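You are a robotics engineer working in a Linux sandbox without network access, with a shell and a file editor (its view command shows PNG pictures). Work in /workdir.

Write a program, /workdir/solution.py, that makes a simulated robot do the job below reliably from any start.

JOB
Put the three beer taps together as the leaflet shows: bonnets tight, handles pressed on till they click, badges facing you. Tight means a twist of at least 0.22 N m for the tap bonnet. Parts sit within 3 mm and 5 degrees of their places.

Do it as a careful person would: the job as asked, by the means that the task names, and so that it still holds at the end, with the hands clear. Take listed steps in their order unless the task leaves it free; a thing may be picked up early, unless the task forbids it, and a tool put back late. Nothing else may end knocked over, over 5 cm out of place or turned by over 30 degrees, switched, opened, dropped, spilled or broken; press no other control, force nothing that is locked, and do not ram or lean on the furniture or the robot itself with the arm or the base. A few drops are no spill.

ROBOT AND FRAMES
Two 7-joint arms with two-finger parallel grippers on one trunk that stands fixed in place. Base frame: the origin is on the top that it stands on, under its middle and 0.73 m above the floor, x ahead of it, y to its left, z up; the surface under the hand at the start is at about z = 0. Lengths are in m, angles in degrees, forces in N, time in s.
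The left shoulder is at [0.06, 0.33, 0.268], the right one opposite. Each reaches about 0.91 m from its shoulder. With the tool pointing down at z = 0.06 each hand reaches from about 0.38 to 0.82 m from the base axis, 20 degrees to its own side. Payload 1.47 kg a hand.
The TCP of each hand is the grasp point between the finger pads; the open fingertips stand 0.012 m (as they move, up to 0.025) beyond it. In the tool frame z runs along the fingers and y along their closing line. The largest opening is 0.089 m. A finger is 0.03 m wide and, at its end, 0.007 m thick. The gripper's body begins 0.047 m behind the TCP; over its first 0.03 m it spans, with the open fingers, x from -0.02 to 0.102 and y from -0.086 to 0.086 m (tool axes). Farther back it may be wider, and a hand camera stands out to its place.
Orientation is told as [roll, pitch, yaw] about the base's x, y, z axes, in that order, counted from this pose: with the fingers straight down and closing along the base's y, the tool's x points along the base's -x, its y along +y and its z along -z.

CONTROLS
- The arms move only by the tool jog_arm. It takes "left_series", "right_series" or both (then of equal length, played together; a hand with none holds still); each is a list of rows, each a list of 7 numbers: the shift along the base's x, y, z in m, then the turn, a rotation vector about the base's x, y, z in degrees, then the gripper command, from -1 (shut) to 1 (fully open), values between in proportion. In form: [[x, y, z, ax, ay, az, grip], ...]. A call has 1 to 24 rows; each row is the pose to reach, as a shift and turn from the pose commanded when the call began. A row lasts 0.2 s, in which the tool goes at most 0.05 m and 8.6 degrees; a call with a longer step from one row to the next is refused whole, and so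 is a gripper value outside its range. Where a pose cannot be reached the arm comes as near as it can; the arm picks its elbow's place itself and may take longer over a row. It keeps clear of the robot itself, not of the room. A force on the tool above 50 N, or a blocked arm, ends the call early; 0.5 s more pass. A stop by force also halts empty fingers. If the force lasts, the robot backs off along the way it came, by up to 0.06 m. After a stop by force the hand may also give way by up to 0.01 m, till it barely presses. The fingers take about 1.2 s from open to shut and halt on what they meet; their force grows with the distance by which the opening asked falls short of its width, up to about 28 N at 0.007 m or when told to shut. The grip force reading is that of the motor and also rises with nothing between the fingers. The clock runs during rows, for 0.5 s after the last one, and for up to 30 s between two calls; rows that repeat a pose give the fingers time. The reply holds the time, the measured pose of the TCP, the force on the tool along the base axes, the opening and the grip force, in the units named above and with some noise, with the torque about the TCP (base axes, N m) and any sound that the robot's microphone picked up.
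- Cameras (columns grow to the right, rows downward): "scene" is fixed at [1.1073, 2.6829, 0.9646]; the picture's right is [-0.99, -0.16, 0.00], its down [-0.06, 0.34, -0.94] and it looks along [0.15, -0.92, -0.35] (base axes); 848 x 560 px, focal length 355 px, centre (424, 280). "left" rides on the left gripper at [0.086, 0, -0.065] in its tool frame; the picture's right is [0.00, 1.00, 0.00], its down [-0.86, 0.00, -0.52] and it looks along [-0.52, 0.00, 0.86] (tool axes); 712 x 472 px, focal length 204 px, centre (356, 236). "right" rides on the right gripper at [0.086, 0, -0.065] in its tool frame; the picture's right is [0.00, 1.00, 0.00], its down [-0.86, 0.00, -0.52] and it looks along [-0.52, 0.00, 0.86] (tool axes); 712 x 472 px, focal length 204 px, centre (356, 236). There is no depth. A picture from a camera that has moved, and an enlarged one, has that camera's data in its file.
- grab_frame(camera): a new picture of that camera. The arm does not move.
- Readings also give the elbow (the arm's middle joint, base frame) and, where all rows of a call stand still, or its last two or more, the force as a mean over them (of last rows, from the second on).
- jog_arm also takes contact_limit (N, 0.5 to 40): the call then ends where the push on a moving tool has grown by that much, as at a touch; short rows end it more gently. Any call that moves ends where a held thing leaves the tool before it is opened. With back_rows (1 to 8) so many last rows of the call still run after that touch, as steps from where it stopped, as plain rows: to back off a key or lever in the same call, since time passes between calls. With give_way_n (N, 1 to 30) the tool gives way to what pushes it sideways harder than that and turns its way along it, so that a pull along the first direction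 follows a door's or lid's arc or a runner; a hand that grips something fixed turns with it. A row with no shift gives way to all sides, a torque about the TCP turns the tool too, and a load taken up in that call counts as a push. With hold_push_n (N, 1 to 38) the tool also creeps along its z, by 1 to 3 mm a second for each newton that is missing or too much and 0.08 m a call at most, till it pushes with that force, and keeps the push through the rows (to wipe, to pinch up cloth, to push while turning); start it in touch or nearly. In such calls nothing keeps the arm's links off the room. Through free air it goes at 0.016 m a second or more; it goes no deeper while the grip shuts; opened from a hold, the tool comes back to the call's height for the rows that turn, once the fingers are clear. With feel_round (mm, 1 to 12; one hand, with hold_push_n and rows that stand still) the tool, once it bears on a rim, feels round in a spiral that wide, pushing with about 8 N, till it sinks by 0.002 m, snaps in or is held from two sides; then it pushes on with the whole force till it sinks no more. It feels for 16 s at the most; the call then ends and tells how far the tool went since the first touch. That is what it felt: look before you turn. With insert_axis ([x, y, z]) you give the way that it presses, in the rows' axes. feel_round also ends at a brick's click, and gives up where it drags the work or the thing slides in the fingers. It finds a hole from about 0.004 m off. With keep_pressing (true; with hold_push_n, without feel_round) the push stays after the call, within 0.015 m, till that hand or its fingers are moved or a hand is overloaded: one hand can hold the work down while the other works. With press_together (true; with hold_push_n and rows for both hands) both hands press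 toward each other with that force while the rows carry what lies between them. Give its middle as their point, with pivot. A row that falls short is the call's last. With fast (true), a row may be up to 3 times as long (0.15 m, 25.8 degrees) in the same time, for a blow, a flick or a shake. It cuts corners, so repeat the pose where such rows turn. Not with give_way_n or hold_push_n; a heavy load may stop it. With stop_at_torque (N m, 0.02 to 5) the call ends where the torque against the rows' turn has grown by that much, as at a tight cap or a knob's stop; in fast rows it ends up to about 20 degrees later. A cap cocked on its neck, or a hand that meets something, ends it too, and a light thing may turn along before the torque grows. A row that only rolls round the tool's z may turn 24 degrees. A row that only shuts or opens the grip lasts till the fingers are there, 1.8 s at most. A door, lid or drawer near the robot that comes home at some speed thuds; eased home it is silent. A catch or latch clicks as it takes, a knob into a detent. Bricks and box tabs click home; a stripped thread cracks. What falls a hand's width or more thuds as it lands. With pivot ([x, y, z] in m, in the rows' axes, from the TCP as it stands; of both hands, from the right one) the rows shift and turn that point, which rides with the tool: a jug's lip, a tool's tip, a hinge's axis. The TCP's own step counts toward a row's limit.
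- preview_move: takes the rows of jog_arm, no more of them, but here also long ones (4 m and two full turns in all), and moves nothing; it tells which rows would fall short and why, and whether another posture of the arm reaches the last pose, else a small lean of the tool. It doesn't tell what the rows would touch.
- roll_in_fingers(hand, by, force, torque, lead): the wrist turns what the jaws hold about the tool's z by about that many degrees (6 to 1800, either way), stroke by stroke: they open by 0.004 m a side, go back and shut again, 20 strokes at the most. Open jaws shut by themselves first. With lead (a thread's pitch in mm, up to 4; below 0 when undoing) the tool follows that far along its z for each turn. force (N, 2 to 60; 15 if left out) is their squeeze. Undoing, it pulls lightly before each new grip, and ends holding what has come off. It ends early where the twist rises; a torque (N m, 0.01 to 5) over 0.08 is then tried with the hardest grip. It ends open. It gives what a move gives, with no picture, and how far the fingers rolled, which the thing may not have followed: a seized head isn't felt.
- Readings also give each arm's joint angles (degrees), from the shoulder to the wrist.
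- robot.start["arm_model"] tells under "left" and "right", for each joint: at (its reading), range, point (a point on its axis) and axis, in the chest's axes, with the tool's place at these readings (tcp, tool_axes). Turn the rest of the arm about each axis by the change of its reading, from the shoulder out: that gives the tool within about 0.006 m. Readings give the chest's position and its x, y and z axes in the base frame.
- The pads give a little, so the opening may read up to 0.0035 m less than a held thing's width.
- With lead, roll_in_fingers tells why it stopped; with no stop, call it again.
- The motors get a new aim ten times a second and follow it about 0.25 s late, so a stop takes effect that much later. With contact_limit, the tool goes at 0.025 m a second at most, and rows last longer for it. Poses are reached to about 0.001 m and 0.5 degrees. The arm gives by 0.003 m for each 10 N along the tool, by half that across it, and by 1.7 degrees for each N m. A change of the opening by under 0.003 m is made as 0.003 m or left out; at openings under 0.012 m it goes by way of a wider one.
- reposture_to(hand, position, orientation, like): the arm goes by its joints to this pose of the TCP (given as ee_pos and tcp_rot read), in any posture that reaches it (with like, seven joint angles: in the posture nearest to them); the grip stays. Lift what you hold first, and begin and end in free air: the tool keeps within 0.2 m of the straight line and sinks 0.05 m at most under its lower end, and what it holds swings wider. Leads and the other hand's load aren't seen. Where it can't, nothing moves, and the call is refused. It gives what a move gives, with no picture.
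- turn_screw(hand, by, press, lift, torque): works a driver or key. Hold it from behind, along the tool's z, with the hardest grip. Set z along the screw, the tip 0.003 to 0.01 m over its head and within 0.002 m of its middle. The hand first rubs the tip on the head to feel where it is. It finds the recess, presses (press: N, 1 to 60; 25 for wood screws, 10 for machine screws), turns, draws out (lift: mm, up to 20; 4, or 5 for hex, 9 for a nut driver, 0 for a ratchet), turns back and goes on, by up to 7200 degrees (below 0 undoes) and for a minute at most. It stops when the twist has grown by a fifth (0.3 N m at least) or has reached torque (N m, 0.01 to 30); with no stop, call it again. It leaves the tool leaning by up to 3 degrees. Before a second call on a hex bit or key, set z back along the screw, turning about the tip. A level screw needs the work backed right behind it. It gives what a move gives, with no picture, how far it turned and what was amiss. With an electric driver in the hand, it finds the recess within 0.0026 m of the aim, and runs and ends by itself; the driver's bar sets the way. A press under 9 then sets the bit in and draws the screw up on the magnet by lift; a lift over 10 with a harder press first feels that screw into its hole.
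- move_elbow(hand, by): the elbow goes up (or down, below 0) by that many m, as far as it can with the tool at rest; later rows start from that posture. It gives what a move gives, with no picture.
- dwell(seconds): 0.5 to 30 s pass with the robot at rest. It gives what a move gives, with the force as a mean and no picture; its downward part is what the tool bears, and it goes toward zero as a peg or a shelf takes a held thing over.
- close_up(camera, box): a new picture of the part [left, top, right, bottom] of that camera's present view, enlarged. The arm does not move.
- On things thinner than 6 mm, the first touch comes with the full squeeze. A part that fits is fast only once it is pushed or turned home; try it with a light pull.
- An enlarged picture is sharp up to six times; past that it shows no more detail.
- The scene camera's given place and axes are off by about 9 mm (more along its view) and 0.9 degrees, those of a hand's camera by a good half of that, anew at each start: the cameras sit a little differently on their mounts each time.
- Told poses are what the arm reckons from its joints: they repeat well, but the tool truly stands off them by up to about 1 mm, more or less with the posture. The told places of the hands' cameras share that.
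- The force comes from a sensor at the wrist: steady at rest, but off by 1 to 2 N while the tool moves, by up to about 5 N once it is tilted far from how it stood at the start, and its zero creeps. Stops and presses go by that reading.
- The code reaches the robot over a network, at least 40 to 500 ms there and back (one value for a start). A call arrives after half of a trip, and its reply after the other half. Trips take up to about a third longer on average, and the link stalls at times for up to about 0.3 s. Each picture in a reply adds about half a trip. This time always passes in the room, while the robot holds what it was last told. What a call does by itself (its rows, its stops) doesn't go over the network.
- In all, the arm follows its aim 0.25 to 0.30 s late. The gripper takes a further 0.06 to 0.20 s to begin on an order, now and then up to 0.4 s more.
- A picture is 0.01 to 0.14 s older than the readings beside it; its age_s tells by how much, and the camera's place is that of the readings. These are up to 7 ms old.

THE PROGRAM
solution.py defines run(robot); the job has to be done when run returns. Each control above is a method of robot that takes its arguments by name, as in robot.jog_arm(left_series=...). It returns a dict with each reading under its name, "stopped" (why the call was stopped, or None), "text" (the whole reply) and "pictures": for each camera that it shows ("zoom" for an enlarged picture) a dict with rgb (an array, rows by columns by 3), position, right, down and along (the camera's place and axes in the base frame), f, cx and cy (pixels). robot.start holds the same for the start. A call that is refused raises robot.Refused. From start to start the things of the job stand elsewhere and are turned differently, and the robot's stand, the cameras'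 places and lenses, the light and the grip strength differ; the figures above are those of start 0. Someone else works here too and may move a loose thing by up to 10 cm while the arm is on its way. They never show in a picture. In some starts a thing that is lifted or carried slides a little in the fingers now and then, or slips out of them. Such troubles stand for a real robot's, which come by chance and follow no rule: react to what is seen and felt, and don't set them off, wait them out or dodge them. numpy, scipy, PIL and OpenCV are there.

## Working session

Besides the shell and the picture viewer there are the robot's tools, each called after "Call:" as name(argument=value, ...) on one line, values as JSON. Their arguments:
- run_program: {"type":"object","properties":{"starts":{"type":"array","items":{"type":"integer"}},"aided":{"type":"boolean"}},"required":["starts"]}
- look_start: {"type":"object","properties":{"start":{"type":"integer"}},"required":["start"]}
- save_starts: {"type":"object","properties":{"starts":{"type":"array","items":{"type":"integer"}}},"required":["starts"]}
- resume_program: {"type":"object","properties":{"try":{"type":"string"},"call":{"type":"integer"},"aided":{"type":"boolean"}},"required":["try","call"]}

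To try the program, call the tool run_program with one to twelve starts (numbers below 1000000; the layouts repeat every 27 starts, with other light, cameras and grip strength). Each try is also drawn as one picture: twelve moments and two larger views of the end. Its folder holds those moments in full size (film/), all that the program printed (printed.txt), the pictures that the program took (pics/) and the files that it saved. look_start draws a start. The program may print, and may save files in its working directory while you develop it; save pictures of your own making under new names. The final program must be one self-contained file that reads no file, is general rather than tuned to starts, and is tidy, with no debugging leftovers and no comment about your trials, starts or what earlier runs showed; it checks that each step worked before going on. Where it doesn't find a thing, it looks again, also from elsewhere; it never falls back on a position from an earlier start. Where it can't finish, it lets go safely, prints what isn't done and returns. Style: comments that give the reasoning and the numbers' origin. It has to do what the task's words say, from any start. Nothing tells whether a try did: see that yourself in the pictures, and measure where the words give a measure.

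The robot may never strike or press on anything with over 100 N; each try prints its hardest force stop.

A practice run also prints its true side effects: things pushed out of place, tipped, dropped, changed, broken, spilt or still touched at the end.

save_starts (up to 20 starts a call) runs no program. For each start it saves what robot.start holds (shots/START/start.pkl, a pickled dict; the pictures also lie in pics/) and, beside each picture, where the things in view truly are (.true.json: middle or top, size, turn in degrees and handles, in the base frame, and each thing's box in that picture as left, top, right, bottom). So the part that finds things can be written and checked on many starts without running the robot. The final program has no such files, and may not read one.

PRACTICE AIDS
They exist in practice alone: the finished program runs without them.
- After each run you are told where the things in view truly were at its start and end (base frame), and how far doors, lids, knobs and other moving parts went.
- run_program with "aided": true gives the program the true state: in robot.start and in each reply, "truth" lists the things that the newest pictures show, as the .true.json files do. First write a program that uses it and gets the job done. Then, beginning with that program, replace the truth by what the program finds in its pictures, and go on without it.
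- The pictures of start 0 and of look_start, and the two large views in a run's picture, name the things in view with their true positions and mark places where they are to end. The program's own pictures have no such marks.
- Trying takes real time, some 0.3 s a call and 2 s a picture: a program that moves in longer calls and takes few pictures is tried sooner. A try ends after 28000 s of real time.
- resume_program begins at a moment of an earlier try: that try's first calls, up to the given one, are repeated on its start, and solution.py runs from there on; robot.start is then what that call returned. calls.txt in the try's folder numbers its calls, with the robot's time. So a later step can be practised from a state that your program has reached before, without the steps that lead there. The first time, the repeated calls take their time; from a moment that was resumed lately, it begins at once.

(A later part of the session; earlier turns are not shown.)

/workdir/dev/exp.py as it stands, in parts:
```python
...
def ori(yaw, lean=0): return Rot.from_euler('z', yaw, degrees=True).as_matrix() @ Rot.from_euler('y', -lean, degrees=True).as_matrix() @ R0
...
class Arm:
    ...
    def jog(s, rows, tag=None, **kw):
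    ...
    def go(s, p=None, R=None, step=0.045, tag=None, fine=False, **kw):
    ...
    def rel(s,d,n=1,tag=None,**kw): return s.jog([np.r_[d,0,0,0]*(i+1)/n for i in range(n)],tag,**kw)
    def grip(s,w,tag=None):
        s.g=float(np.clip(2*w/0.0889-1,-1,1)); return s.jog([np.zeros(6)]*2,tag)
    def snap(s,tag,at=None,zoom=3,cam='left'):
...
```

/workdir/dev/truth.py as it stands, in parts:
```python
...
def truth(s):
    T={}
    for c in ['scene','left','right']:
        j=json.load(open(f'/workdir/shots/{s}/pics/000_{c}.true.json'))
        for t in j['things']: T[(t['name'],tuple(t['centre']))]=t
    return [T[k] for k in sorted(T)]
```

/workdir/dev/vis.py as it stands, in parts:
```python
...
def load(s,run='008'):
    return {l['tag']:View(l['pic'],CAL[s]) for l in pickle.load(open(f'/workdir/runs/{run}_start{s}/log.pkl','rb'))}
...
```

```bash
cd /workdir; ls; ls dev runs; cat dev/exp.py; echo ------; cat solution.py | tail -80
```

```text
dev
pics
runs
shots
solution.py
start0
dev:
ba.py
base.py
exp.py
sheet.py
truth.py
vis.py

runs:
002_start1
003_start0
004_start0
005_start0
006_start0
007_start0
008_start0
008_start1
008_start13
008_start18
008_start3
008_start8
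009_start0
010_start0
011_start0
012_start0
013_start0
014_start0
015_start0
016_start0
017_start0
import numpy as np, cv2, pickle
from scipy.spatial.transform import Rotation as Rot
np.set_printoptions(precision=4,suppress=True,linewidth=160)
R0 = np.diag([-1.0, 1.0, -1.0])
def rpy2R(rpy): return Rot.from_euler('xyz', rpy, degrees=True).as_matrix() @ R0
def ori(yaw, lean=0): return Rot.from_euler('z', yaw, degrees=True).as_matrix() @ Rot.from_euler('y', -lean, degrees=True).as_matrix() @ R0
def tip(w): return 0.012+np.sqrt(0.055**2-(w/2-0.009)**2)-0.04204
LOG=[]
class Arm:
    def __init__(s, robot, g=1.0):
        s.r=robot; s.g=g
        s.take(robot.start if 'left_ee_pos' in robot.start else robot.dwell(seconds=0.5)); s.sync()
    def sync(s): s.p=s.mp.copy(); s.R=s.mR.copy()
    def take(s, rep, tag=None):
        s.last=rep; s.mp=np.array(rep['left_ee_pos']); s.mR=rpy2R(rep['left_tcp_rot'])
        if tag:
            extra=[l for l in rep['text'].split('\n') if not l.startswith(('time','left_','right_','chest','left joints'))]
            print(tag,'t%.0f'%rep['time'],rep['left_ee_pos'],'e',np.round((s.mp-s.p)*1000,1),np.round(Rot.from_matrix(s.mR@s.R.T).as_rotvec(degrees=True),1),'F',rep['left_force'],'M',rep['left_moment'],'w',rep['left_width'],rep['left_grip_force'],[e.replace('the commanded pose now lies on the row','')[:230] for e in extra])
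        return rep
    def jog(s, rows, tag=None, **kw):
        rep=s.r.jog_arm(left_series=[[float(x) for x in r]+[s.g] for r in rows], **kw); e=np.array(rows[-1],float)
        if 'hold_push_n' in kw or 'give_way_n' in kw:
            s.take(rep); s.sync()
        else:
            k=1.0
            if rep['stopped'] and e[:3]@e[:3]>1e-9: k=(np.array(rep['left_ee_pos'])-s.p)@e[:3]/(e[:3]@e[:3])
            s.p=s.p+k*e[:3]; s.R=Rot.from_rotvec(k*e[3:],degrees=True).as_matrix()@s.R
        return s.take(rep, tag)
    def go(s, p=None, R=None, step=0.045, tag=None, fine=False, **kw):
        p=s.p.copy() if p is None else np.array(p,float); R=s.R if R is None else R
        while True:
            d=p-s.p; rv=Rot.from_matrix(R@s.R.T).as_rotvec(degrees=True)
            n=max(1,int(np.ceil(max(np.linalg.norm(d)/step,np.linalg.norm(rv)/8)))); m=min(n,23)
            rows=[np.r_[d,rv]*(i+1)/n for i in range(m)]
            rep=s.jog(rows+rows[-1:],tag,**kw)
            if rep['stopped'] or m==n: break
        if fine: return s.go(p,R,tag=tag)
        return rep
    def rel(s,d,n=1,tag=None,**kw): return s.jog([np.r_[d,0,0,0]*(i+1)/n for i in range(n)],tag,**kw)
    def grip(s,w,tag=None):
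        s.g=float(np.clip(2*w/0.0889-1,-1,1)); return s.jog([np.zeros(6)]*2,tag)
    def snap(s,tag,at=None,zoom=3,cam='left'):
        if at is None or cam=='scene':
            r=s.r.grab_frame(camera=cam); pic=r['pictures'][cam]
        else:
            pic=dict(position=s.p+s.R@[.0862,0,-.0653],right=s.R[:,1],down=s.R@[-.856,0,-.517],along=s.R@[-.517,0,.856],f=203.9,cx=356,cy=236)
        if at is not None:
            d=np.array(at)-pic['position']; z=d@pic['along']; u=pic['cx']+pic['f']*d@pic['right']/z; v=pic['cy']+pic['f']*d@pic['down']/z
            W,H=pic['cx'],pic['cy']; w,h=W/zoom,H/zoom; u=np.clip(u,w,2*W-w); v=np.clip(v,h,2*H-h)
            r=s.r.close_up(camera=cam,box=[int(u-w),int(v-h),int(u+w),int(v+h)]); pic=r['pictures']['zoom']
        LOG.append(dict(tag=tag,pic=pic,arm={k:v for k,v in s.last.items() if k!='pictures'},rep={k:v for k,v in r.items() if k!='pictures'}))
        pickle.dump(LOG,open('log.pkl','wb'))
        tr=r.get('truth'); tr=tr['things'] if isinstance(tr,dict) else tr
        for t in tr or []:
            if t['centre'][2]>0.06 and 'leaflet' not in t['name']: print('   truth',t['name'],t['centre'],t['foot_top_z'],'yaw',t['yaw'],'tilt',t['tilt'])
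        return pic
def elbow_x(p,R):
    F=np.array(p)-0.247*R[:,2]-[.06,.33,.268]
    u=np.r_[F[:2],0]; u=u-R[:,2]*(u@R[:,2]); W=F-0.076*u/np.linalg.norm(u)
    rho=np.hypot(W[0],W[1]); d=np.linalg.norm(W)
    up=np.arctan2(W[2],rho)+np.arccos(np.clip((.2977**2+d*d-.3512**2)/(2*.2977*d),-1,1))
    return .06+.2977*np.cos(up)*W[0]/rho
------
import numpy as np, cv2, pickle
from scipy.spatial.transform import Rotation as Rot
np.set_printoptions(precision=4,suppress=True,linewidth=160)
R0 = np.diag([-1.0, 1.0, -1.0])
def rpy2R(rpy): return Rot.from_euler('xyz', rpy, degrees=True).as_matrix() @ R0
def ori(yaw, lean=0): return Rot.from_euler('z', yaw, degrees=True).as_matrix() @ Rot.from_euler('y', -lean, degrees=True).as_matrix() @ R0
def tip(w): return 0.012+np.sqrt(0.055**2-(w/2-0.009)**2)-0.04204
LOG=[]
class Arm:
    def __init__(s, robot, g=1.0):
        s.r=robot; s.g=g
        s.take(robot.start if 'left_ee_pos' in robot.start else robot.dwell(seconds=0.5)); s.sync()
    def sync(s): s.p=s.mp.copy(); s.R=s.mR.copy()
    def take(s, rep, tag=None):
        s.last=rep; s.mp=np.array(rep['left_ee_pos']); s.mR=rpy2R(rep['left_tcp_rot'])
        if tag:
            extra=[l for l in rep['text'].split('\n') if not l.startswith(('time','left_','right_','chest','left joints'))]
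            print(tag,'t%.0f'%rep['time'],rep['left_ee_pos'],'e',np.round((s.mp-s.p)*1000,1),np.round(Rot.from_matrix(s.mR@s.R.T).as_rotvec(degrees=True),1),'F',rep['left_force'],'M',rep['left_moment'],'w',rep['left_width'],rep['left_grip_force'],[e.replace('the commanded pose now lies on the row','')[:230] for e in extra])
        return rep
    def jog(s, rows, tag=None, **kw):
        rep=s.r.jog_arm(left_series=[[float(x) for x in r]+[s.g] for r in rows], **kw); e=np.array(rows[-1],float)
        if 'hold_push_n' in kw or 'give_way_n' in kw:
            s.take(rep); s.sync()
        else:
            k=1.0
            if rep['stopped'] and e[:3]@e[:3]>1e-9: k=(np.array(rep['left_ee_pos'])-s.p)@e[:3]/(e[:3]@e[:3])
            s.p=s.p+k*e[:3]; s.R=Rot.from_rotvec(k*e[3:],degrees=True).as_matrix()@s.R
        return s.take(rep, tag)
    def go(s, p=None, R=None, step=0.045, tag=None, fine=False, **kw):
        p=s.p.copy() if p is None else np.array(p,float); R=s.R if R is None else R
        while True:
            d=p-s.p; rv=Rot.from_matrix(R@s.R.T).as_rotvec(degrees=True)
            n=max(1,int(np.ceil(max(np.linalg.norm(d)/step,np.linalg.norm(rv)/8)))); m=min(n,23)
            rows=[np.r_[d,rv]*(i+1)/n for i in range(m)]
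            rep=s.jog(rows+rows[-1:],tag,**kw)
            if rep['stopped'] or m==n: break
        if fine: return s.go(p,R,tag=tag)
        return rep
    def rel(s,d,n=1,tag=None,**kw): return s.jog([np.r_[d,0,0,0]*(i+1)/n for i in range(n)],tag,**kw)
    def grip(s,w,tag=None):
        s.g=float(np.clip(2*w/0.0889-1,-1,1)); return s.jog([np.zeros(6)]*2,tag)
    def snap(s,tag,at=None,zoom=3,cam='left'):
        if at is None or cam=='scene':
            r=s.r.grab_frame(camera=cam); pic=r['pictures'][cam]
        else:
            pic=dict(position=s.p+s.R@[.0862,0,-.0653],right=s.R[:,1],down=s.R@[-.856,0,-.517],along=s.R@[-.517,0,.856],f=203.9,cx=356,cy=236)
        if at is not None:
            d=np.array(at)-pic['position']; z=d@pic['along']; u=pic['cx']+pic['f']*d@pic['right']/z; v=pic['cy']+pic['f']*d@pic['down']/z
            W,H=pic['cx'],pic['cy']; w,h=W/zoom,H/zoom; u=np.clip(u,w,2*W-w); v=np.clip(v,h,2*H-h)
            r=s.r.close_up(camera=cam,box=[int(u-w),int(v-h),int(u+w),int(v+h)]); pic=r['pictures']['zoom']
        LOG.append(dict(tag=tag,pic=pic,arm={k:v for k,v in s.last.items() if k!='pictures'},rep={k:v for k,v in r.items() if k!='pictures'}))
        pickle.dump(LOG,open('log.pkl','wb'))
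        tr=r.get('truth'); tr=tr['things'] if isinstance(tr,dict) else tr
        for t in tr or []:
            if t['centre'][2]>0.06 and 'leaflet' not in t['name']: print('   truth',t['name'],t['centre'],t['foot_top_z'],'yaw',t['yaw'],'tilt',t['tilt'])
        return pic
def elbow_x(p,R):
    F=np.array(p)-0.247*R[:,2]-[.06,.33,.268]
    u=np.r_[F[:2],0]; u=u-R[:,2]*(u@R[:,2]); W=F-0.076*u/np.linalg.norm(u)
    rho=np.hypot(W[0],W[1]); d=np.linalg.norm(W)
    up=np.arctan2(W[2],rho)+np.arccos(np.clip((.2977**2+d*d-.3512**2)/(2*.2977*d),-1,1))
    return .06+.2977*np.cos(up)*W[0]/rho
def run(robot):
    a=Arm(robot,g=-1); T=np.array([.2605,.6402])
    def el(): print('   elbow',a.last['left_elbow'],a.last['left_joint angles'])
    def turn(deg,step,tag=None,**kw):
        n=int(np.ceil(abs(deg)/step)); return a.jog([[0,0,0,0,0,deg*(k+1)/n] for k in range(n)],tag,**kw)
    a.jog([np.zeros(6)]*4,'press',hold_push_n=4)
    turn(-50,20,'turn',hold_push_n=4,stop_at_torque=0.2)
    for i in range(4):
        a.grip(.048); turn(210,23); a.grip(0)
        turn(-210,20,'turn',hold_push_n=4,stop_at_torque=0.2); el()
    a.grip(.048); turn(210,23); a.grip(0)
    for i in range(21):
        turn(-10,5,hold_push_n=3); a.jog([np.zeros(6)]*2)
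        print(i,a.last['left_ee_pos'][2],a.last['left_moment'],a.last['left_force'],a.last['left_width'])
        if a.last['left_moment'][2]>0.36: break
    a.snap('t',a.p+[0,0,-.025],4)
    a.grip(.048,'open'); a.rel([0,0,.07],3)
```

```bash
cd /workdir; cat dev/vis.py; echo ------; cat dev/ba.py; echo -----; cat dev/sheet.py dev/truth.py
```

```text
import pickle,sys,numpy as np,cv2
from scipy.spatial.transform import Rotation as Rot
from scipy.optimize import least_squares
from scipy.ndimage import map_coordinates
np.set_printoptions(precision=3,suppress=True,linewidth=160)
CAL={0:[3.255,-0.963,7.591,0.1,-0.222,-0.602],1:[5.714,-2.133,-7.721,0.047,0.188,0.158],3:[-0.156,-5.219,-3.742,0.359,-0.316,-0.245],
8:[-2.186,1.75,-4.903,-0.343,-0.322,0.04],13:[0.765,2.387,7.769,0.326,0.171,0.191],18:[0.565,-0.911,10.648,0.509,0.271,0.364]}
class View:
    def __init__(s,p,cal):
        cal=np.array(cal,float)
        R=np.stack([p['right'],p['down'],p['along']],1); u,_,v=np.linalg.svd(R); R=u@v
        s.T=p['position']+R@cal[:3]/1000; s.R=R@Rot.from_rotvec(cal[3:],degrees=True).as_matrix()
        s.f=p['f']; s.c=np.array([p['cx'],p['cy']])-0.5; s.rgb=p['rgb']; s.im=cv2.GaussianBlur(s.rgb.astype(np.float32),(0,0),0.7)
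    def px(s,P):
        d=(np.asarray(P,float)-s.T)@s.R; return s.c+s.f*d[...,:2]/d[...,2:]
    def ray(s,uv):
        uv=np.asarray(uv,float); d=np.concatenate([(uv-s.c)/s.f,np.ones(uv.shape[:-1]+(1,))],-1)@s.R.T; return d/np.linalg.norm(d,axis=-1,keepdims=True)
    def plane(s,uv,z):
        d=s.ray(uv); return s.T+d*((z-s.T[2])/d[...,2:])
    def sample(s,uv,im=None):
        uv=uv.astype(np.float32); return cv2.remap(s.im if im is None else im,uv[...,0],uv[...,1],cv2.INTER_LINEAR)
def tri(vs,uvs):
    A=np.zeros((3,3)); b=np.zeros(3)
    for v,uv in zip(vs,uvs):
        d=v.ray(uv); M=np.eye(3)-np.outer(d,d); A+=M; b+=M@v.T
    return np.linalg.solve(A,b)
def circle(c,r,n=72):
    t=np.arange(n)*2*np.pi/n; e=np.c_[np.cos(t),np.sin(t),0*t]
    return np.array(c)+r*e, np.c_[-e[:,1],e[:,0],0*t]
def seg(a,b,n=16,m=0.1):
    a=np.array(a,float); b=np.array(b,float); t=np.linspace(m,1-m,n)[:,None]
    return a+(b-a)*t, np.tile((b-a)/np.linalg.norm(b-a),(n,1))
def cat(*c): return np.vstack([a for a,b in c]),np.vstack([b for a,b in c])
def fit(views,model,x,reach=(6,4,2.5,2),verbose=True):
    x=np.array(x,float)
    for L in reach:
        P,T=model(x); obs=[]
        for v in views:
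            uv=v.px(P); t=v.px(P+T*1e-4)-uv; t/=np.linalg.norm(t,axis=1,keepdims=True); n=np.c_[-t[:,1],t[:,0]]
            k=np.arange(-L-1,L+1.01,0.5); pr=v.sample(uv[:,None]+k[None,:,None]*n[:,None])
            g=np.linalg.norm(pr[:,2:]-pr[:,:-2],axis=2); k=k[1:-1]
            pk=(g[:,1:-1]>=g[:,2:])&(g[:,1:-1]>g[:,:-2]); sc=np.where(pk,np.sqrt(g[:,1:-1])*np.exp(-0.5*(k[1:-1]/L)**2),0)
            j=sc.argmax(1)+1; i=np.arange(len(j)); a,b,c=g[i,j-1],g[i,j],g[i,j+1]
            off=k[j]+0.25*(a-c)/np.minimum(a-2*b+c,-1e-6)
            ok=(sc.max(1)>2.2)&(uv>6).all(1)&(uv<[706,466]).all(1)
            obs.append((ok,uv+off[:,None]*n,n))
        def res(x):
            P,_=model(x); return np.concatenate([((v.px(P)-q)*n).sum(1)[ok] for v,(ok,q,n) in zip(views,obs)])
        r=least_squares(res,x,loss='cauchy',f_scale=L/5,x_scale=1e-3,diff_step=None); x=r.x
    if verbose: print('  ',x*1000,'med %.2f n %d'%(np.median(abs(r.fun)),len(r.fun)))
    return x
def load(s,run='008'):
    return {l['tag']:View(l['pic'],CAL[s]) for l in pickle.load(open(f'/workdir/runs/{run}_start{s}/log.pkl','rb'))}
def draw(v,P,col=(0,255,0),im=None,k=1):
    im=cv2.resize(v.rgb,None,fx=k,fy=k,interpolation=cv2.INTER_CUBIC) if im is None else im
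    for u in v.px(P): cv2.circle(im,tuple(int(a) for a in np.round(((u+.5)*k-.5)*16)),8,col,-1,cv2.LINE_AA,4)
    return im
------
import pickle,sys,numpy as np,cv2
from scipy.spatial.transform import Rotation as Rot
from scipy.optimize import least_squares
np.set_printoptions(precision=3,suppress=True,linewidth=160)
def camR(p):
    R=np.stack([p['right'],p['down'],p['along']],1); u,_,v=np.linalg.svd(R); return u@v
def run(s,free):
    L=pickle.load(open(f'runs/008_start{s}/log.pkl','rb'))
    P=[l['pic'] for l in L]; sift=cv2.SIFT_create(4000,contrastThreshold=0.015,enable_precise_upscale=True)
    K=[]
    for p in P:
        g=cv2.cvtColor(p['rgb'],cv2.COLOR_RGB2GRAY); k,d=sift.detectAndCompute(g,None)
        xy=np.array([q.pt for q in k])+0.5; K.append(((xy-[p['cx'],p['cy']])/p['f'],d))
    M=[]
    for i in range(len(P)):
        for j in range(i):
            if np.linalg.norm(P[i]['position']-P[j]['position'])<0.02: continue
            for a,b in cv2.BFMatcher().knnMatch(K[i][1],K[j][1],k=2):
                if a.distance<0.72*b.distance: M.append([i,j,*K[i][0][a.queryIdx],*K[j][0][a.trainIdx]])
    M=np.array(M); I=M[:,0].astype(int); J=M[:,1].astype(int)
    Rs=np.array([camR(p) for p in P]); Ts=np.array([p['position'] for p in P]); F=np.array([p['f'] for p in P])
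    w=1/np.sqrt(1/F[I]**2+1/F[J]**2)
    def res(x,full=False):
        R=Rs@Rot.from_rotvec(np.radians(x[3:6])).as_matrix(); T=Ts+Rs@(x[:3]/1000)
        def ray(i,xy):
            xy=(xy+x[8:10]/204)*(1+x[6]/100+x[7]/100*(xy**2).sum(1,keepdims=True))
            d=np.einsum('nij,nj->ni',R[i],np.c_[xy,np.ones(len(xy))]); return d/np.linalg.norm(d,axis=1,keepdims=True)
        a=ray(I,M[:,2:4]); b=ray(J,M[:,4:6]); t=T[J]-T[I]; t/=np.linalg.norm(t,axis=1,keepdims=True)
        e=(np.cross(a,b)*t).sum(1)/np.sqrt((np.cross(t,a)**2).sum(1)+(np.cross(t,b)**2).sum(1))
        return e*w*1.4
    x=np.zeros(10); keep=np.ones(len(M),bool)
    for n in (6,7,8,10):
      free=list(range(n))
      for sc in ((4,2,1,0.5) if n==6 else (0.4,)):
        def f(y):
            z=np.zeros(10); z[free]=y; return res(z)[keep]/(1+z[6]/100)
        r=least_squares(f,x[free],loss='cauchy',f_scale=sc); x[free]=r.x
      e=res(x); ok=abs(e)<1.5
      if n==6: keep=abs(e)<3
      C=np.linalg.inv(r.jac.T@r.jac)*e[ok].var()
      print(s,ok.sum(),'rms %.3f med %.3f'%(e[ok].std(),np.median(abs(e[keep]))),x[:n],'sd',np.sqrt(np.diag(C))[6:])
for s in (0,1,3,8,13,18): run(s,None)
-----
import sys,pickle,numpy as np,cv2
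def sheet(ims, out, cols=3, tags=None, scale=1.0):
    h,w=ims[0].shape[:2]; rows=(len(ims)+cols-1)//cols
    W=np.zeros((rows*h,cols*w,3),np.uint8)
    for i,im in enumerate(ims):
        im=np.ascontiguousarray(im[:h,:w]).copy()
        if tags: cv2.putText(im,str(tags[i]),(5,20),0,0.7,(255,255,0),2)
        W[(i//cols)*h:(i//cols)*h+im.shape[0],(i%cols)*w:(i%cols)*w+im.shape[1]]=im
    if scale!=1: W=cv2.resize(W,None,fx=scale,fy=scale,interpolation=cv2.INTER_AREA)
    cv2.imwrite(out,W[...,::-1])
if __name__=='__main__':
    L=pickle.load(open(sys.argv[1],'rb')); want=sys.argv[2].split(',')
    S=[l for w in want for l in L if l['tag']==w]
    sheet([l['pic']['rgb'] for l in S],'/tmp/a.png',int(sys.argv[3]) if len(sys.argv)>3 else 3,[l['tag'] for l in S])
import json, numpy as np
def truth(s):
    T={}
    for c in ['scene','left','right']:
        j=json.load(open(f'/workdir/shots/{s}/pics/000_{c}.true.json'))
        for t in j['things']: T[(t['name'],tuple(t['centre']))]=t
    return [T[k] for k in sorted(T)]
```

```bash
cd /workdir; python3 dev/sheet.py runs/008_start0/log.pkl top,ft,badge,b2 2; python3 -c "
import sys; sys.path.insert(0,'dev')
from truth import truth
for t in truth(0): print(t['name'],t['centre'],t.get('size'),t['yaw'],t['foot_top_z'])
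"; python3 -c "
import pickle
L=pickle.load(open('runs/008_start0/log.pkl','rb')); print([l['tag'] for l in L])"
```

```text
brass collar [0.301, 0.932, 0.014] [0.02, 0.02, 0.012] 92.0 [0.008, 0.02]
brass collar [0.303, 0.877, 0.014] [0.02, 0.02, 0.012] 92.0 [0.008, 0.02]
brass collar [0.304, 0.822, 0.014] [0.02, 0.02, 0.012] 92.0 [0.008, 0.02]
orange badge [0.392, 0.553, 0.048] [0.06, 0.008, 0.079] 84.0 [0.008, 0.087]
orange tap handle [0.235, 0.93, 0.049] [0.025, 0.025, 0.082] 92.0 [0.008, 0.09]
purple badge [0.401, 0.642, 0.048] [0.06, 0.008, 0.079] 84.0 [0.008, 0.087]
red seal [0.258, 0.275, 0.013] [0.022, 0.022, 0.009] 73.0 [0.008, 0.017]
red seal [0.274, 0.328, 0.013] [0.022, 0.022, 0.009] 73.0 [0.008, 0.017]
red seal [0.29, 0.38, 0.013] [0.022, 0.022, 0.009] 73.0 [0.008, 0.017]
tap bonnet [0.316, 0.252, 0.019] [0.036, 0.036, 0.021] 73.0 [0.008, 0.029]
tap bonnet [0.333, 0.31, 0.019] [0.036, 0.036, 0.021] 73.0 [0.008, 0.029]
tap piston [0.196, 0.294, 0.047] [0.016, 0.016, 0.077] 73.0 [0.008, 0.085]
tap piston [0.212, 0.346, 0.047] [0.016, 0.016, 0.077] 73.0 [0.008, 0.085]
tap piston [0.227, 0.399, 0.047] [0.016, 0.016, 0.077] 73.0 [0.008, 0.085]
teal badge [0.411, 0.732, 0.048] [0.06, 0.008, 0.079] 84.0 [0.008, 0.087]
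teal tap handle [0.237, 0.875, 0.049] [0.025, 0.025, 0.082] 92.0 [0.008, 0.09]
['f0', 'f0z0', 'f90', 'f90z0', 'f180', 'f180z0', 'f270', 'f270z0', 'ft', 'ftz0', 'top', 'badge', 'badgez0', 'b2', 'b2z0', 'b1', 'b1z0']
```

View /tmp/a.png

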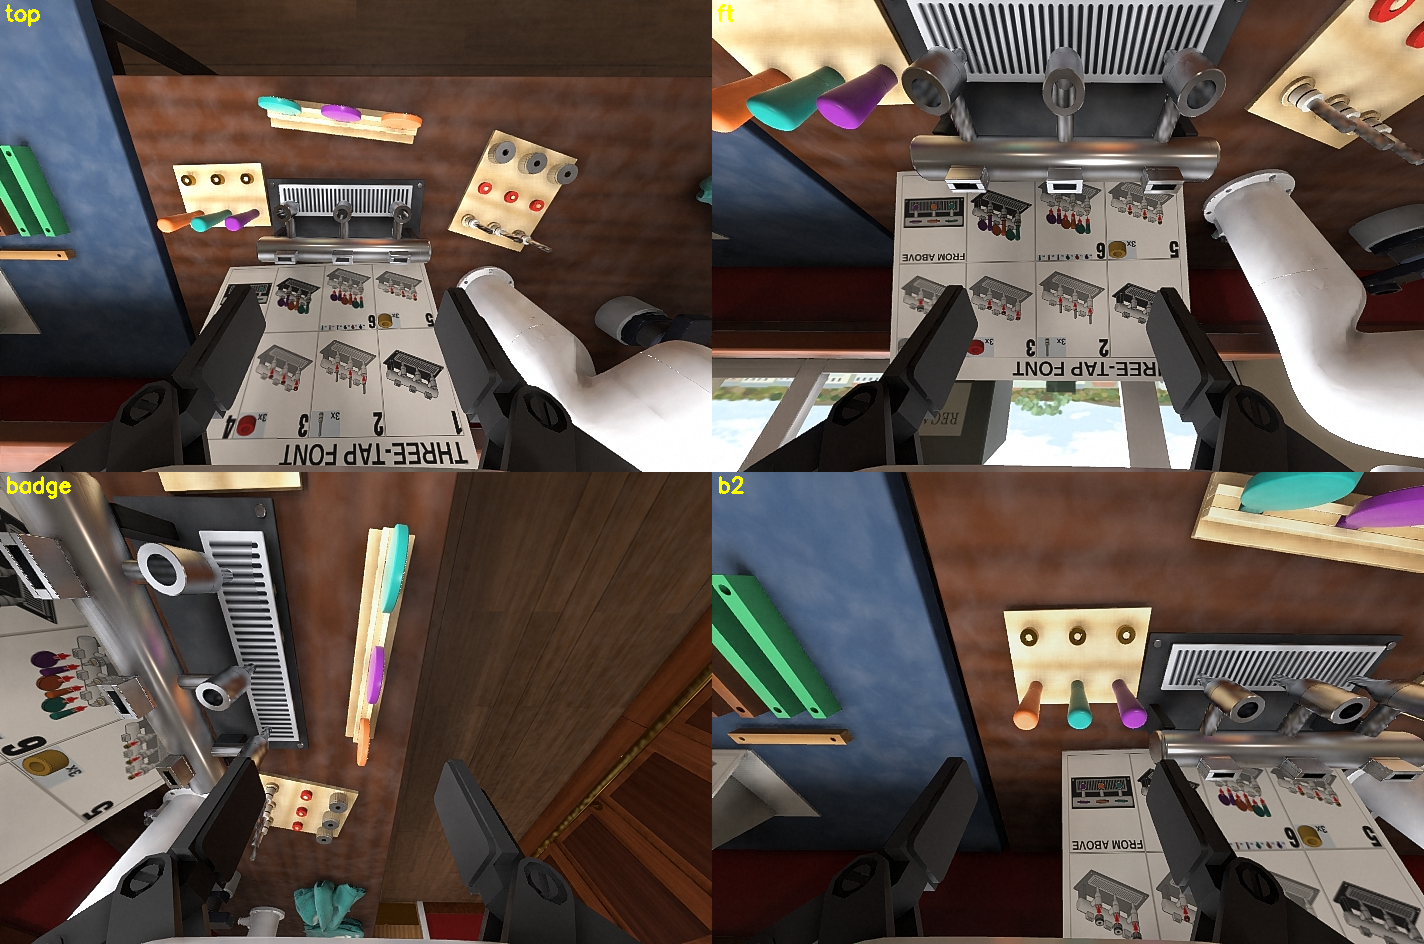

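```bash
cd /workdir; tail -5 runs/017_start0/calls.txt; tail -30 runs/017_start0/printed.txt; python3 dev/sheet.py runs/008_start0/log.pkl ftz0 1; python3 - <<'E'
import json
j=json.load(open('/workdir/shots/0/pics/000_scene.true.json'))
print({k:(v if k!='things' else len(v)) for k,v in j.items()})
for t in j['things'][:3]: print(t)
E
```

```text
132 227.6 s jog_arm
133 229.0 s jog_arm
134 229.4 s close_up
135 231.5 s jog_arm
136 233.0 s jog_arm
   elbow [0.0381, 0.3451, 0.5641] [-29.9, -11.3, -27.4, 146.6, -7.5, 43.4, -101.6]
turn t153 [0.2603, 0.6403, 0.1204] e [0. 0. 0.] [0. 0. 0.] F [-1.0, -0.9, 2.9] M [0.04, -0.04, 0.03] w 0.0347 28.3 []
   elbow [0.038, 0.348, 0.564] [-27.3, -10.9, -30.0, 146.6, -8.0, 43.1, -100.9]
turn t163 [0.2603, 0.64, 0.1178] e [0. 0. 0.] [0. 0. 0.] F [0.8, -0.3, 1.7] M [0.04, -0.04, -0.03] w 0.0347 27.7 []
   elbow [0.0382, 0.3501, 0.5641] [-25.5, -10.8, -31.9, 146.8, -8.4, 42.5, -100.9]
0 0.1165 [0.0, -0.04, 0.0] [-2.0, -2.1, 4.5] 0.0347
1 0.1165 [0.01, -0.04, 0.04] [-0.9, -1.2, 2.5] 0.0347
2 0.1164 [0.02, 0.0, -0.02] [-1.0, -1.1, 2.4] 0.0347
3 0.1164 [0.04, 0.0, -0.01] [-1.0, -1.2, 2.4] 0.0347
4 0.1163 [0.01, -0.03, 0.0] [-1.0, -1.0, 2.7] 0.0347
5 0.1163 [0.05, -0.07, 0.0] [-1.4, -1.0, 2.7] 0.0347
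6 0.1162 [0.07, -0.01, -0.02] [-1.0, -1.3, 2.8] 0.0347
7 0.116 [0.07, -0.01, -0.02] [-1.3, -1.1, 2.9] 0.0347
8 0.116 [0.01, -0.04, -0.03] [-0.7, -1.3, 2.8] 0.0347
9 0.1159 [0.03, -0.05, 0.03] [-1.5, -0.9, 2.8] 0.0347
10 0.1159 [0.02, -0.07, 0.02] [-0.8, -1.2, 2.9] 0.0347
11 0.1158 [0.02, -0.06, 0.02] [-1.6, -0.8, 2.7] 0.0347
12 0.1158 [0.01, -0.03, 0.01] [-1.0, -1.3, 2.9] 0.0347
13 0.1157 [0.0, 0.12, -0.02] [-0.6, -0.1, 2.9] 0.0347
14 0.1157 [0.0, -0.04, 0.01] [-0.7, -0.9, 2.8] 0.0347
15 0.1156 [0.01, -0.08, -0.04] [-0.8, -1.0, 2.8] 0.0347
16 0.1156 [-0.03, -0.18, 0.01] [-1.3, -1.1, 3.1] 0.0347
17 0.1155 [0.06, -0.19, 0.0] [-0.7, -1.4, 2.6] 0.0347
18 0.1155 [0.09, -0.11, -0.02] [-1.2, -0.5, 2.7] 0.0347
19 0.1155 [0.19, 0.08, 0.14] [0.5, 0.2, 1.6] 0.0344
20 0.1153 [0.02, -0.2, 0.25] [-2.3, -0.6, 1.5] 0.0353
   truth red seal [0.26, 0.64, 0.11] [0.105, 0.114] yaw 72.0 tilt 0
   truth tap piston [0.26, 0.64, 0.114] [0.075, 0.152] yaw 74.0 tilt 0
   truth tap bonnet [0.26, 0.64, 0.108] [0.097, 0.118] yaw 61.0 tilt 0
open t232 [0.2603, 0.6401, 0.1151] e [ 0.1 -0.1 -0.2] [ 0. -0. -1.] F [-0.3, -0.2, -0.4] M [0.04, -0.06, 0.0] w 0.0484 0.0 []
{'time_s': 0.0, 'things': 16}
{'name': 'tap piston', 'centre': [0.196, 0.294, 0.047], 'size': [0.016, 0.016, 0.077], 'yaw': 73.0, 'tilt': 0, 'foot_top_z': [0.008, 0.085]}
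{'name': 'red seal', 'centre': [0.258, 0.275, 0.013], 'size': [0.022, 0.022, 0.009], 'yaw': 73.0, 'tilt': 0, 'foot_top_z': [0.008, 0.017]}
{'name': 'brass collar', 'centre': [0.304, 0.822, 0.014], 'size': [0.02, 0.02, 0.012], 'yaw': 92.0, 'tilt': 0, 'foot_top_z': [0.008, 0.02]}
```

View /tmp/a.png

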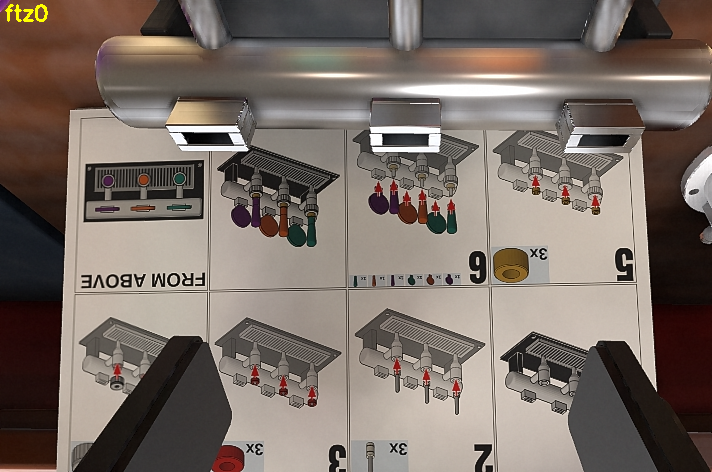

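```bash
cd /workdir; cat dev/exp.py > solution.py; cat >> solution.py <<'E'
def run(robot):
    a=Arm(robot,g=2*.048/.0889-1); T=np.array([.2605,.6402])
    def el(): print('   elbow',a.last['left_elbow'],a.last['left_joint angles'])
    print(a.last['left_tcp_rot']); el()
    y0=a.last['left_tcp_rot'][2]; y0=y0-360 if y0>0 else y0
    a.go([*T,.22]); a.go(None,ori((y0-180)/2)); a.go(None,ori(-180),tag='up'); el()
    C=np.array([.303,.877])
    a.grip(.034)
    a.go([*C,.2]); a.go([*C,.12],tag='over collar'); el(); a.snap('c0',[*C,.02],4)
    a.go([*C,.05]); a.go([*C,.0355],tag='down',contact_limit=5); a.snap('c1',[*C,.02],3)
    a.grip(0,'shut'); a.snap('c2',[*C,.02],3)
    a.go([*C,.06],step=.01,tag='lift'); a.go([*C,.21]); a.snap('c3',a.p+[0,0,-.02],4)
    a.go([*T,.21]); a.go([*T,.188],tag='hover'); a.snap('c4',a.p+[0,0,-.025],4)
    for i in range(14):
        a.rel([0,0,-.003],1,tag='in',contact_limit=8)
        if a.last['stopped']: break
    a.jog([np.zeros(6)]*3,'rest'); a.snap('c5',a.p+[0,0,-.025],4)
E
```

```text
(no output)
```

Call:
resume_program(try="017_start0", call=136, aided=true)

```text
start 0: the program ran to its end; ended at 279 s after 34 calls; force stops 0; side effects: font collar is still touched; picture: runs/018_start0/film.png
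truly, at the start (base frame, m): tap piston middle [0.196, 0.294, 0.047], turned 73.0 degrees; red seal middle [0.258, 0.275, 0.013], turned 73.0 degrees; brass collar middle [0.304, 0.822, 0.014], turned 92.0 degrees; teal badge middle [0.411, 0.732, 0.048], turned 84.0 degrees; tap piston middle [0.212, 0.346, 0.047], turned 73.0 degrees; red seal middle [0.274, 0.328, 0.013], turned 73.0 degrees; brass collar middle [0.303, 0.877, 0.014], turned 92.0 degrees; orange badge middle [0.392, 0.553, 0.048], turned 84.0 degrees; tap piston middle [0.227, 0.399, 0.047], turned 73.0 degrees; red seal middle [0.29, 0.38, 0.013], turned 73.0 degrees; brass collar middle [0.301, 0.932, 0.014], turned 92.0 degrees; purple badge middle [0.401, 0.642, 0.048], turned 84.0 degrees; tap bonnet middle [0.316, 0.252, 0.019], turned 73.0 degrees; teal tap handle middle [0.237, 0.875, 0.049], turned 92.0 degrees; tap bonnet middle [0.333, 0.31, 0.019], turned 73.0 degrees; orange tap handle middle [0.235, 0.93, 0.049], turned 92.0 degrees
truly, at the end (base frame, m): tap piston middle [0.196, 0.293, 0.047], turned 73.0 degrees; red seal middle [0.258, 0.275, 0.013], turned 73.0 degrees; brass collar middle [0.304, 0.822, 0.014], turned 92.0 degrees; teal badge middle [0.411, 0.732, 0.048], turned 84.0 degrees; tap piston middle [0.212, 0.346, 0.047], turned 73.0 degrees; brass collar middle [0.261, 0.641, 0.125], turned 92.0 degrees; orange badge middle [0.392, 0.553, 0.048], turned 84.0 degrees; tap piston middle [0.26, 0.64, 0.114], turned 74.0 degrees; red seal middle [0.29, 0.38, 0.013], turned 73.0 degrees; brass collar middle [0.301, 0.932, 0.014], turned 92.0 degrees; purple badge middle [0.401, 0.642, 0.048], turned 84.0 degrees; tap bonnet middle [0.316, 0.252, 0.019], turned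 73.0 degrees; teal tap handle middle [0.237, 0.875, 0.049], turned 92.0 degrees; tap bonnet middle [0.26, 0.64, 0.107], turned 61.0 degrees; orange tap handle middle [0.235, 0.93, 0.049], turned 92.0 degrees; tap bonnet middle [0.351, 0.368, 0.019], turned 73.0 degrees
1, 0.6406, 0.1872] e [-0.4  0.4 -0.8] [ 0.  0. -0.] F [-0.3, -0.2, -0.6] M [0.03, -0.05, 0.0] w 0.0199 27.8 []
   truth red seal [0.26, 0.64, 0.11] [0.105, 0.114] yaw 72.0 tilt 0
   truth brass collar [0.261, 0.641, 0.167] [0.161, 0.173] yaw 92.0 tilt 0
   truth tap piston [0.26, 0.64, 0.114] [0.075, 0.152] yaw 74.0 tilt 0
   truth tap bonnet [0.26, 0.64, 0.108] [0.097, 0.118] yaw 61.0 tilt 0
in t261 [0.2601, 0.6406, 0.1842] e [-0.4  0.4 -0.8] [0.  0.  0.1] F [-0.4, -0.1, -0.6] M [0.04, -0.04, 0.01] w 0.0199 27.7 []
in t262 [0.2599, 0.6405, 0.1808] e [-0.6  0.3 -1.2] [-0.1 -0.   0.1] F [-0.1, -0.2, -0.3] M [0.04, -0.02, 0.01] w 0.0199 27.6 []
in t264 [0.2604, 0.6407, 0.1779] e [-0.1  0.5 -1.1] [0.  0.  0.1] F [-0.4, -0.2, -0.6] M [0.06, -0.07, 0.01] w 0.0199 28.1 []
in t265 [0.2602, 0.6408, 0.1749] e [-0.3  0.6 -1.1] [ 0.  0. -0.] F [-0.4, -0.4, -0.3] M [0.07, -0.05, -0.01] w 0.0199 27.8 []
in t266 [0.2601, 0.6408, 0.1725] e [-0.4  0.6 -0.5] [0.  0.  0.1] F [-0.6, -0.2, -0.4] M [0.04, -0.09, 0.0] w 0.0199 27.6 []
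in t267 [0.2603, 0.6408, 0.1692] e [-0.2  0.6 -0.8] [0.  0.  0.1] F [-0.1, -0.2, -0.6] M [0.02, -0.02, 0.0] w 0.0199 27.8 []
in t268 [0.2606, 0.641, 0.1663] e [ 0.1  0.8 -0.7] [0.  0.  0.1] F [-0.2, -0.3, -0.4] M [0.06, -0.04, 0.0] w 0.0199 27.4 []
in t270 [0.2603, 0.6409, 0.163] e [-0.2  0.7 -1. ] [0.  0.  0.1] F [-0.3, -0.2, -0.6] M [0.06, -0.05, 0.01] w 0.0199 27.9 []
in t271 [0.2605, 0.6408, 0.1604] e [ 0.   0.6 -0.6] [ 0.  0. -0.] F [-0.2, -0.1, -0.2] M [0.03, -0.03, 0.01] w 0.0199 28.3 []
in t272 [0.2606, 0.6408, 0.1575] e [ 0.1  0.6 -0.5] [0.  0.  0.1] F [-0.2, -0.1, -0.6] M [0.04, -0.03, 0.01] w 0.0199 27.9 []
in t273 [0.2602, 0.6407, 0.154] e [-0.3  0.5 -1. ] [0.  0.  0.1] F [-0.4, -0.2, -0.5] M [0.05, -0.05, 0.01] w 0.0199 27.8 []
in t275 [0.2604, 0.6409, 0.151] e [-0.1  0.7 -1. ] [0.  0.  0.1] F [-0.2, -0.1, -0.4] M [0.03, -0.03, 0.0] w 0.0199 28.0 []
in t276 [0.2603, 0.6407, 0.1479] e [-0.2  0.5 -1.1] [0.  0.  0.1] F [-0.5, -0.4, -0.4] M [0.03, -0.04, 0.01] w 0.0199 27.8 []
in t277 [0.2604, 0.6408, 0.1458] e [-0.1  0.6 -0.2] [ 0.  0. -0.] F [-0.1, -0.2, -0.3] M [0.04, -0.02, 0.0] w 0.0199 28.0 []
rest t278 [0.2604, 0.6408, 0.1458] e [-0.1  0.6 -0.2] [ 0.  0. -0.] F [-0.2, -0.5, -0.5] M [0.08, -0.02, 0.01] w 0.0199 27.2 []
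   truth brass collar [0.261, 0.641, 0.125] [0.119, 0.131] yaw 92.0 tilt 0
   truth tap piston [0.26, 0.64, 0.114] [0.075, 0.152] yaw 74.0 tilt 1
   truth tap bonnet [0.26, 0.64, 0.107] [0.097, 0.118] yaw 61.0 tilt 0
```

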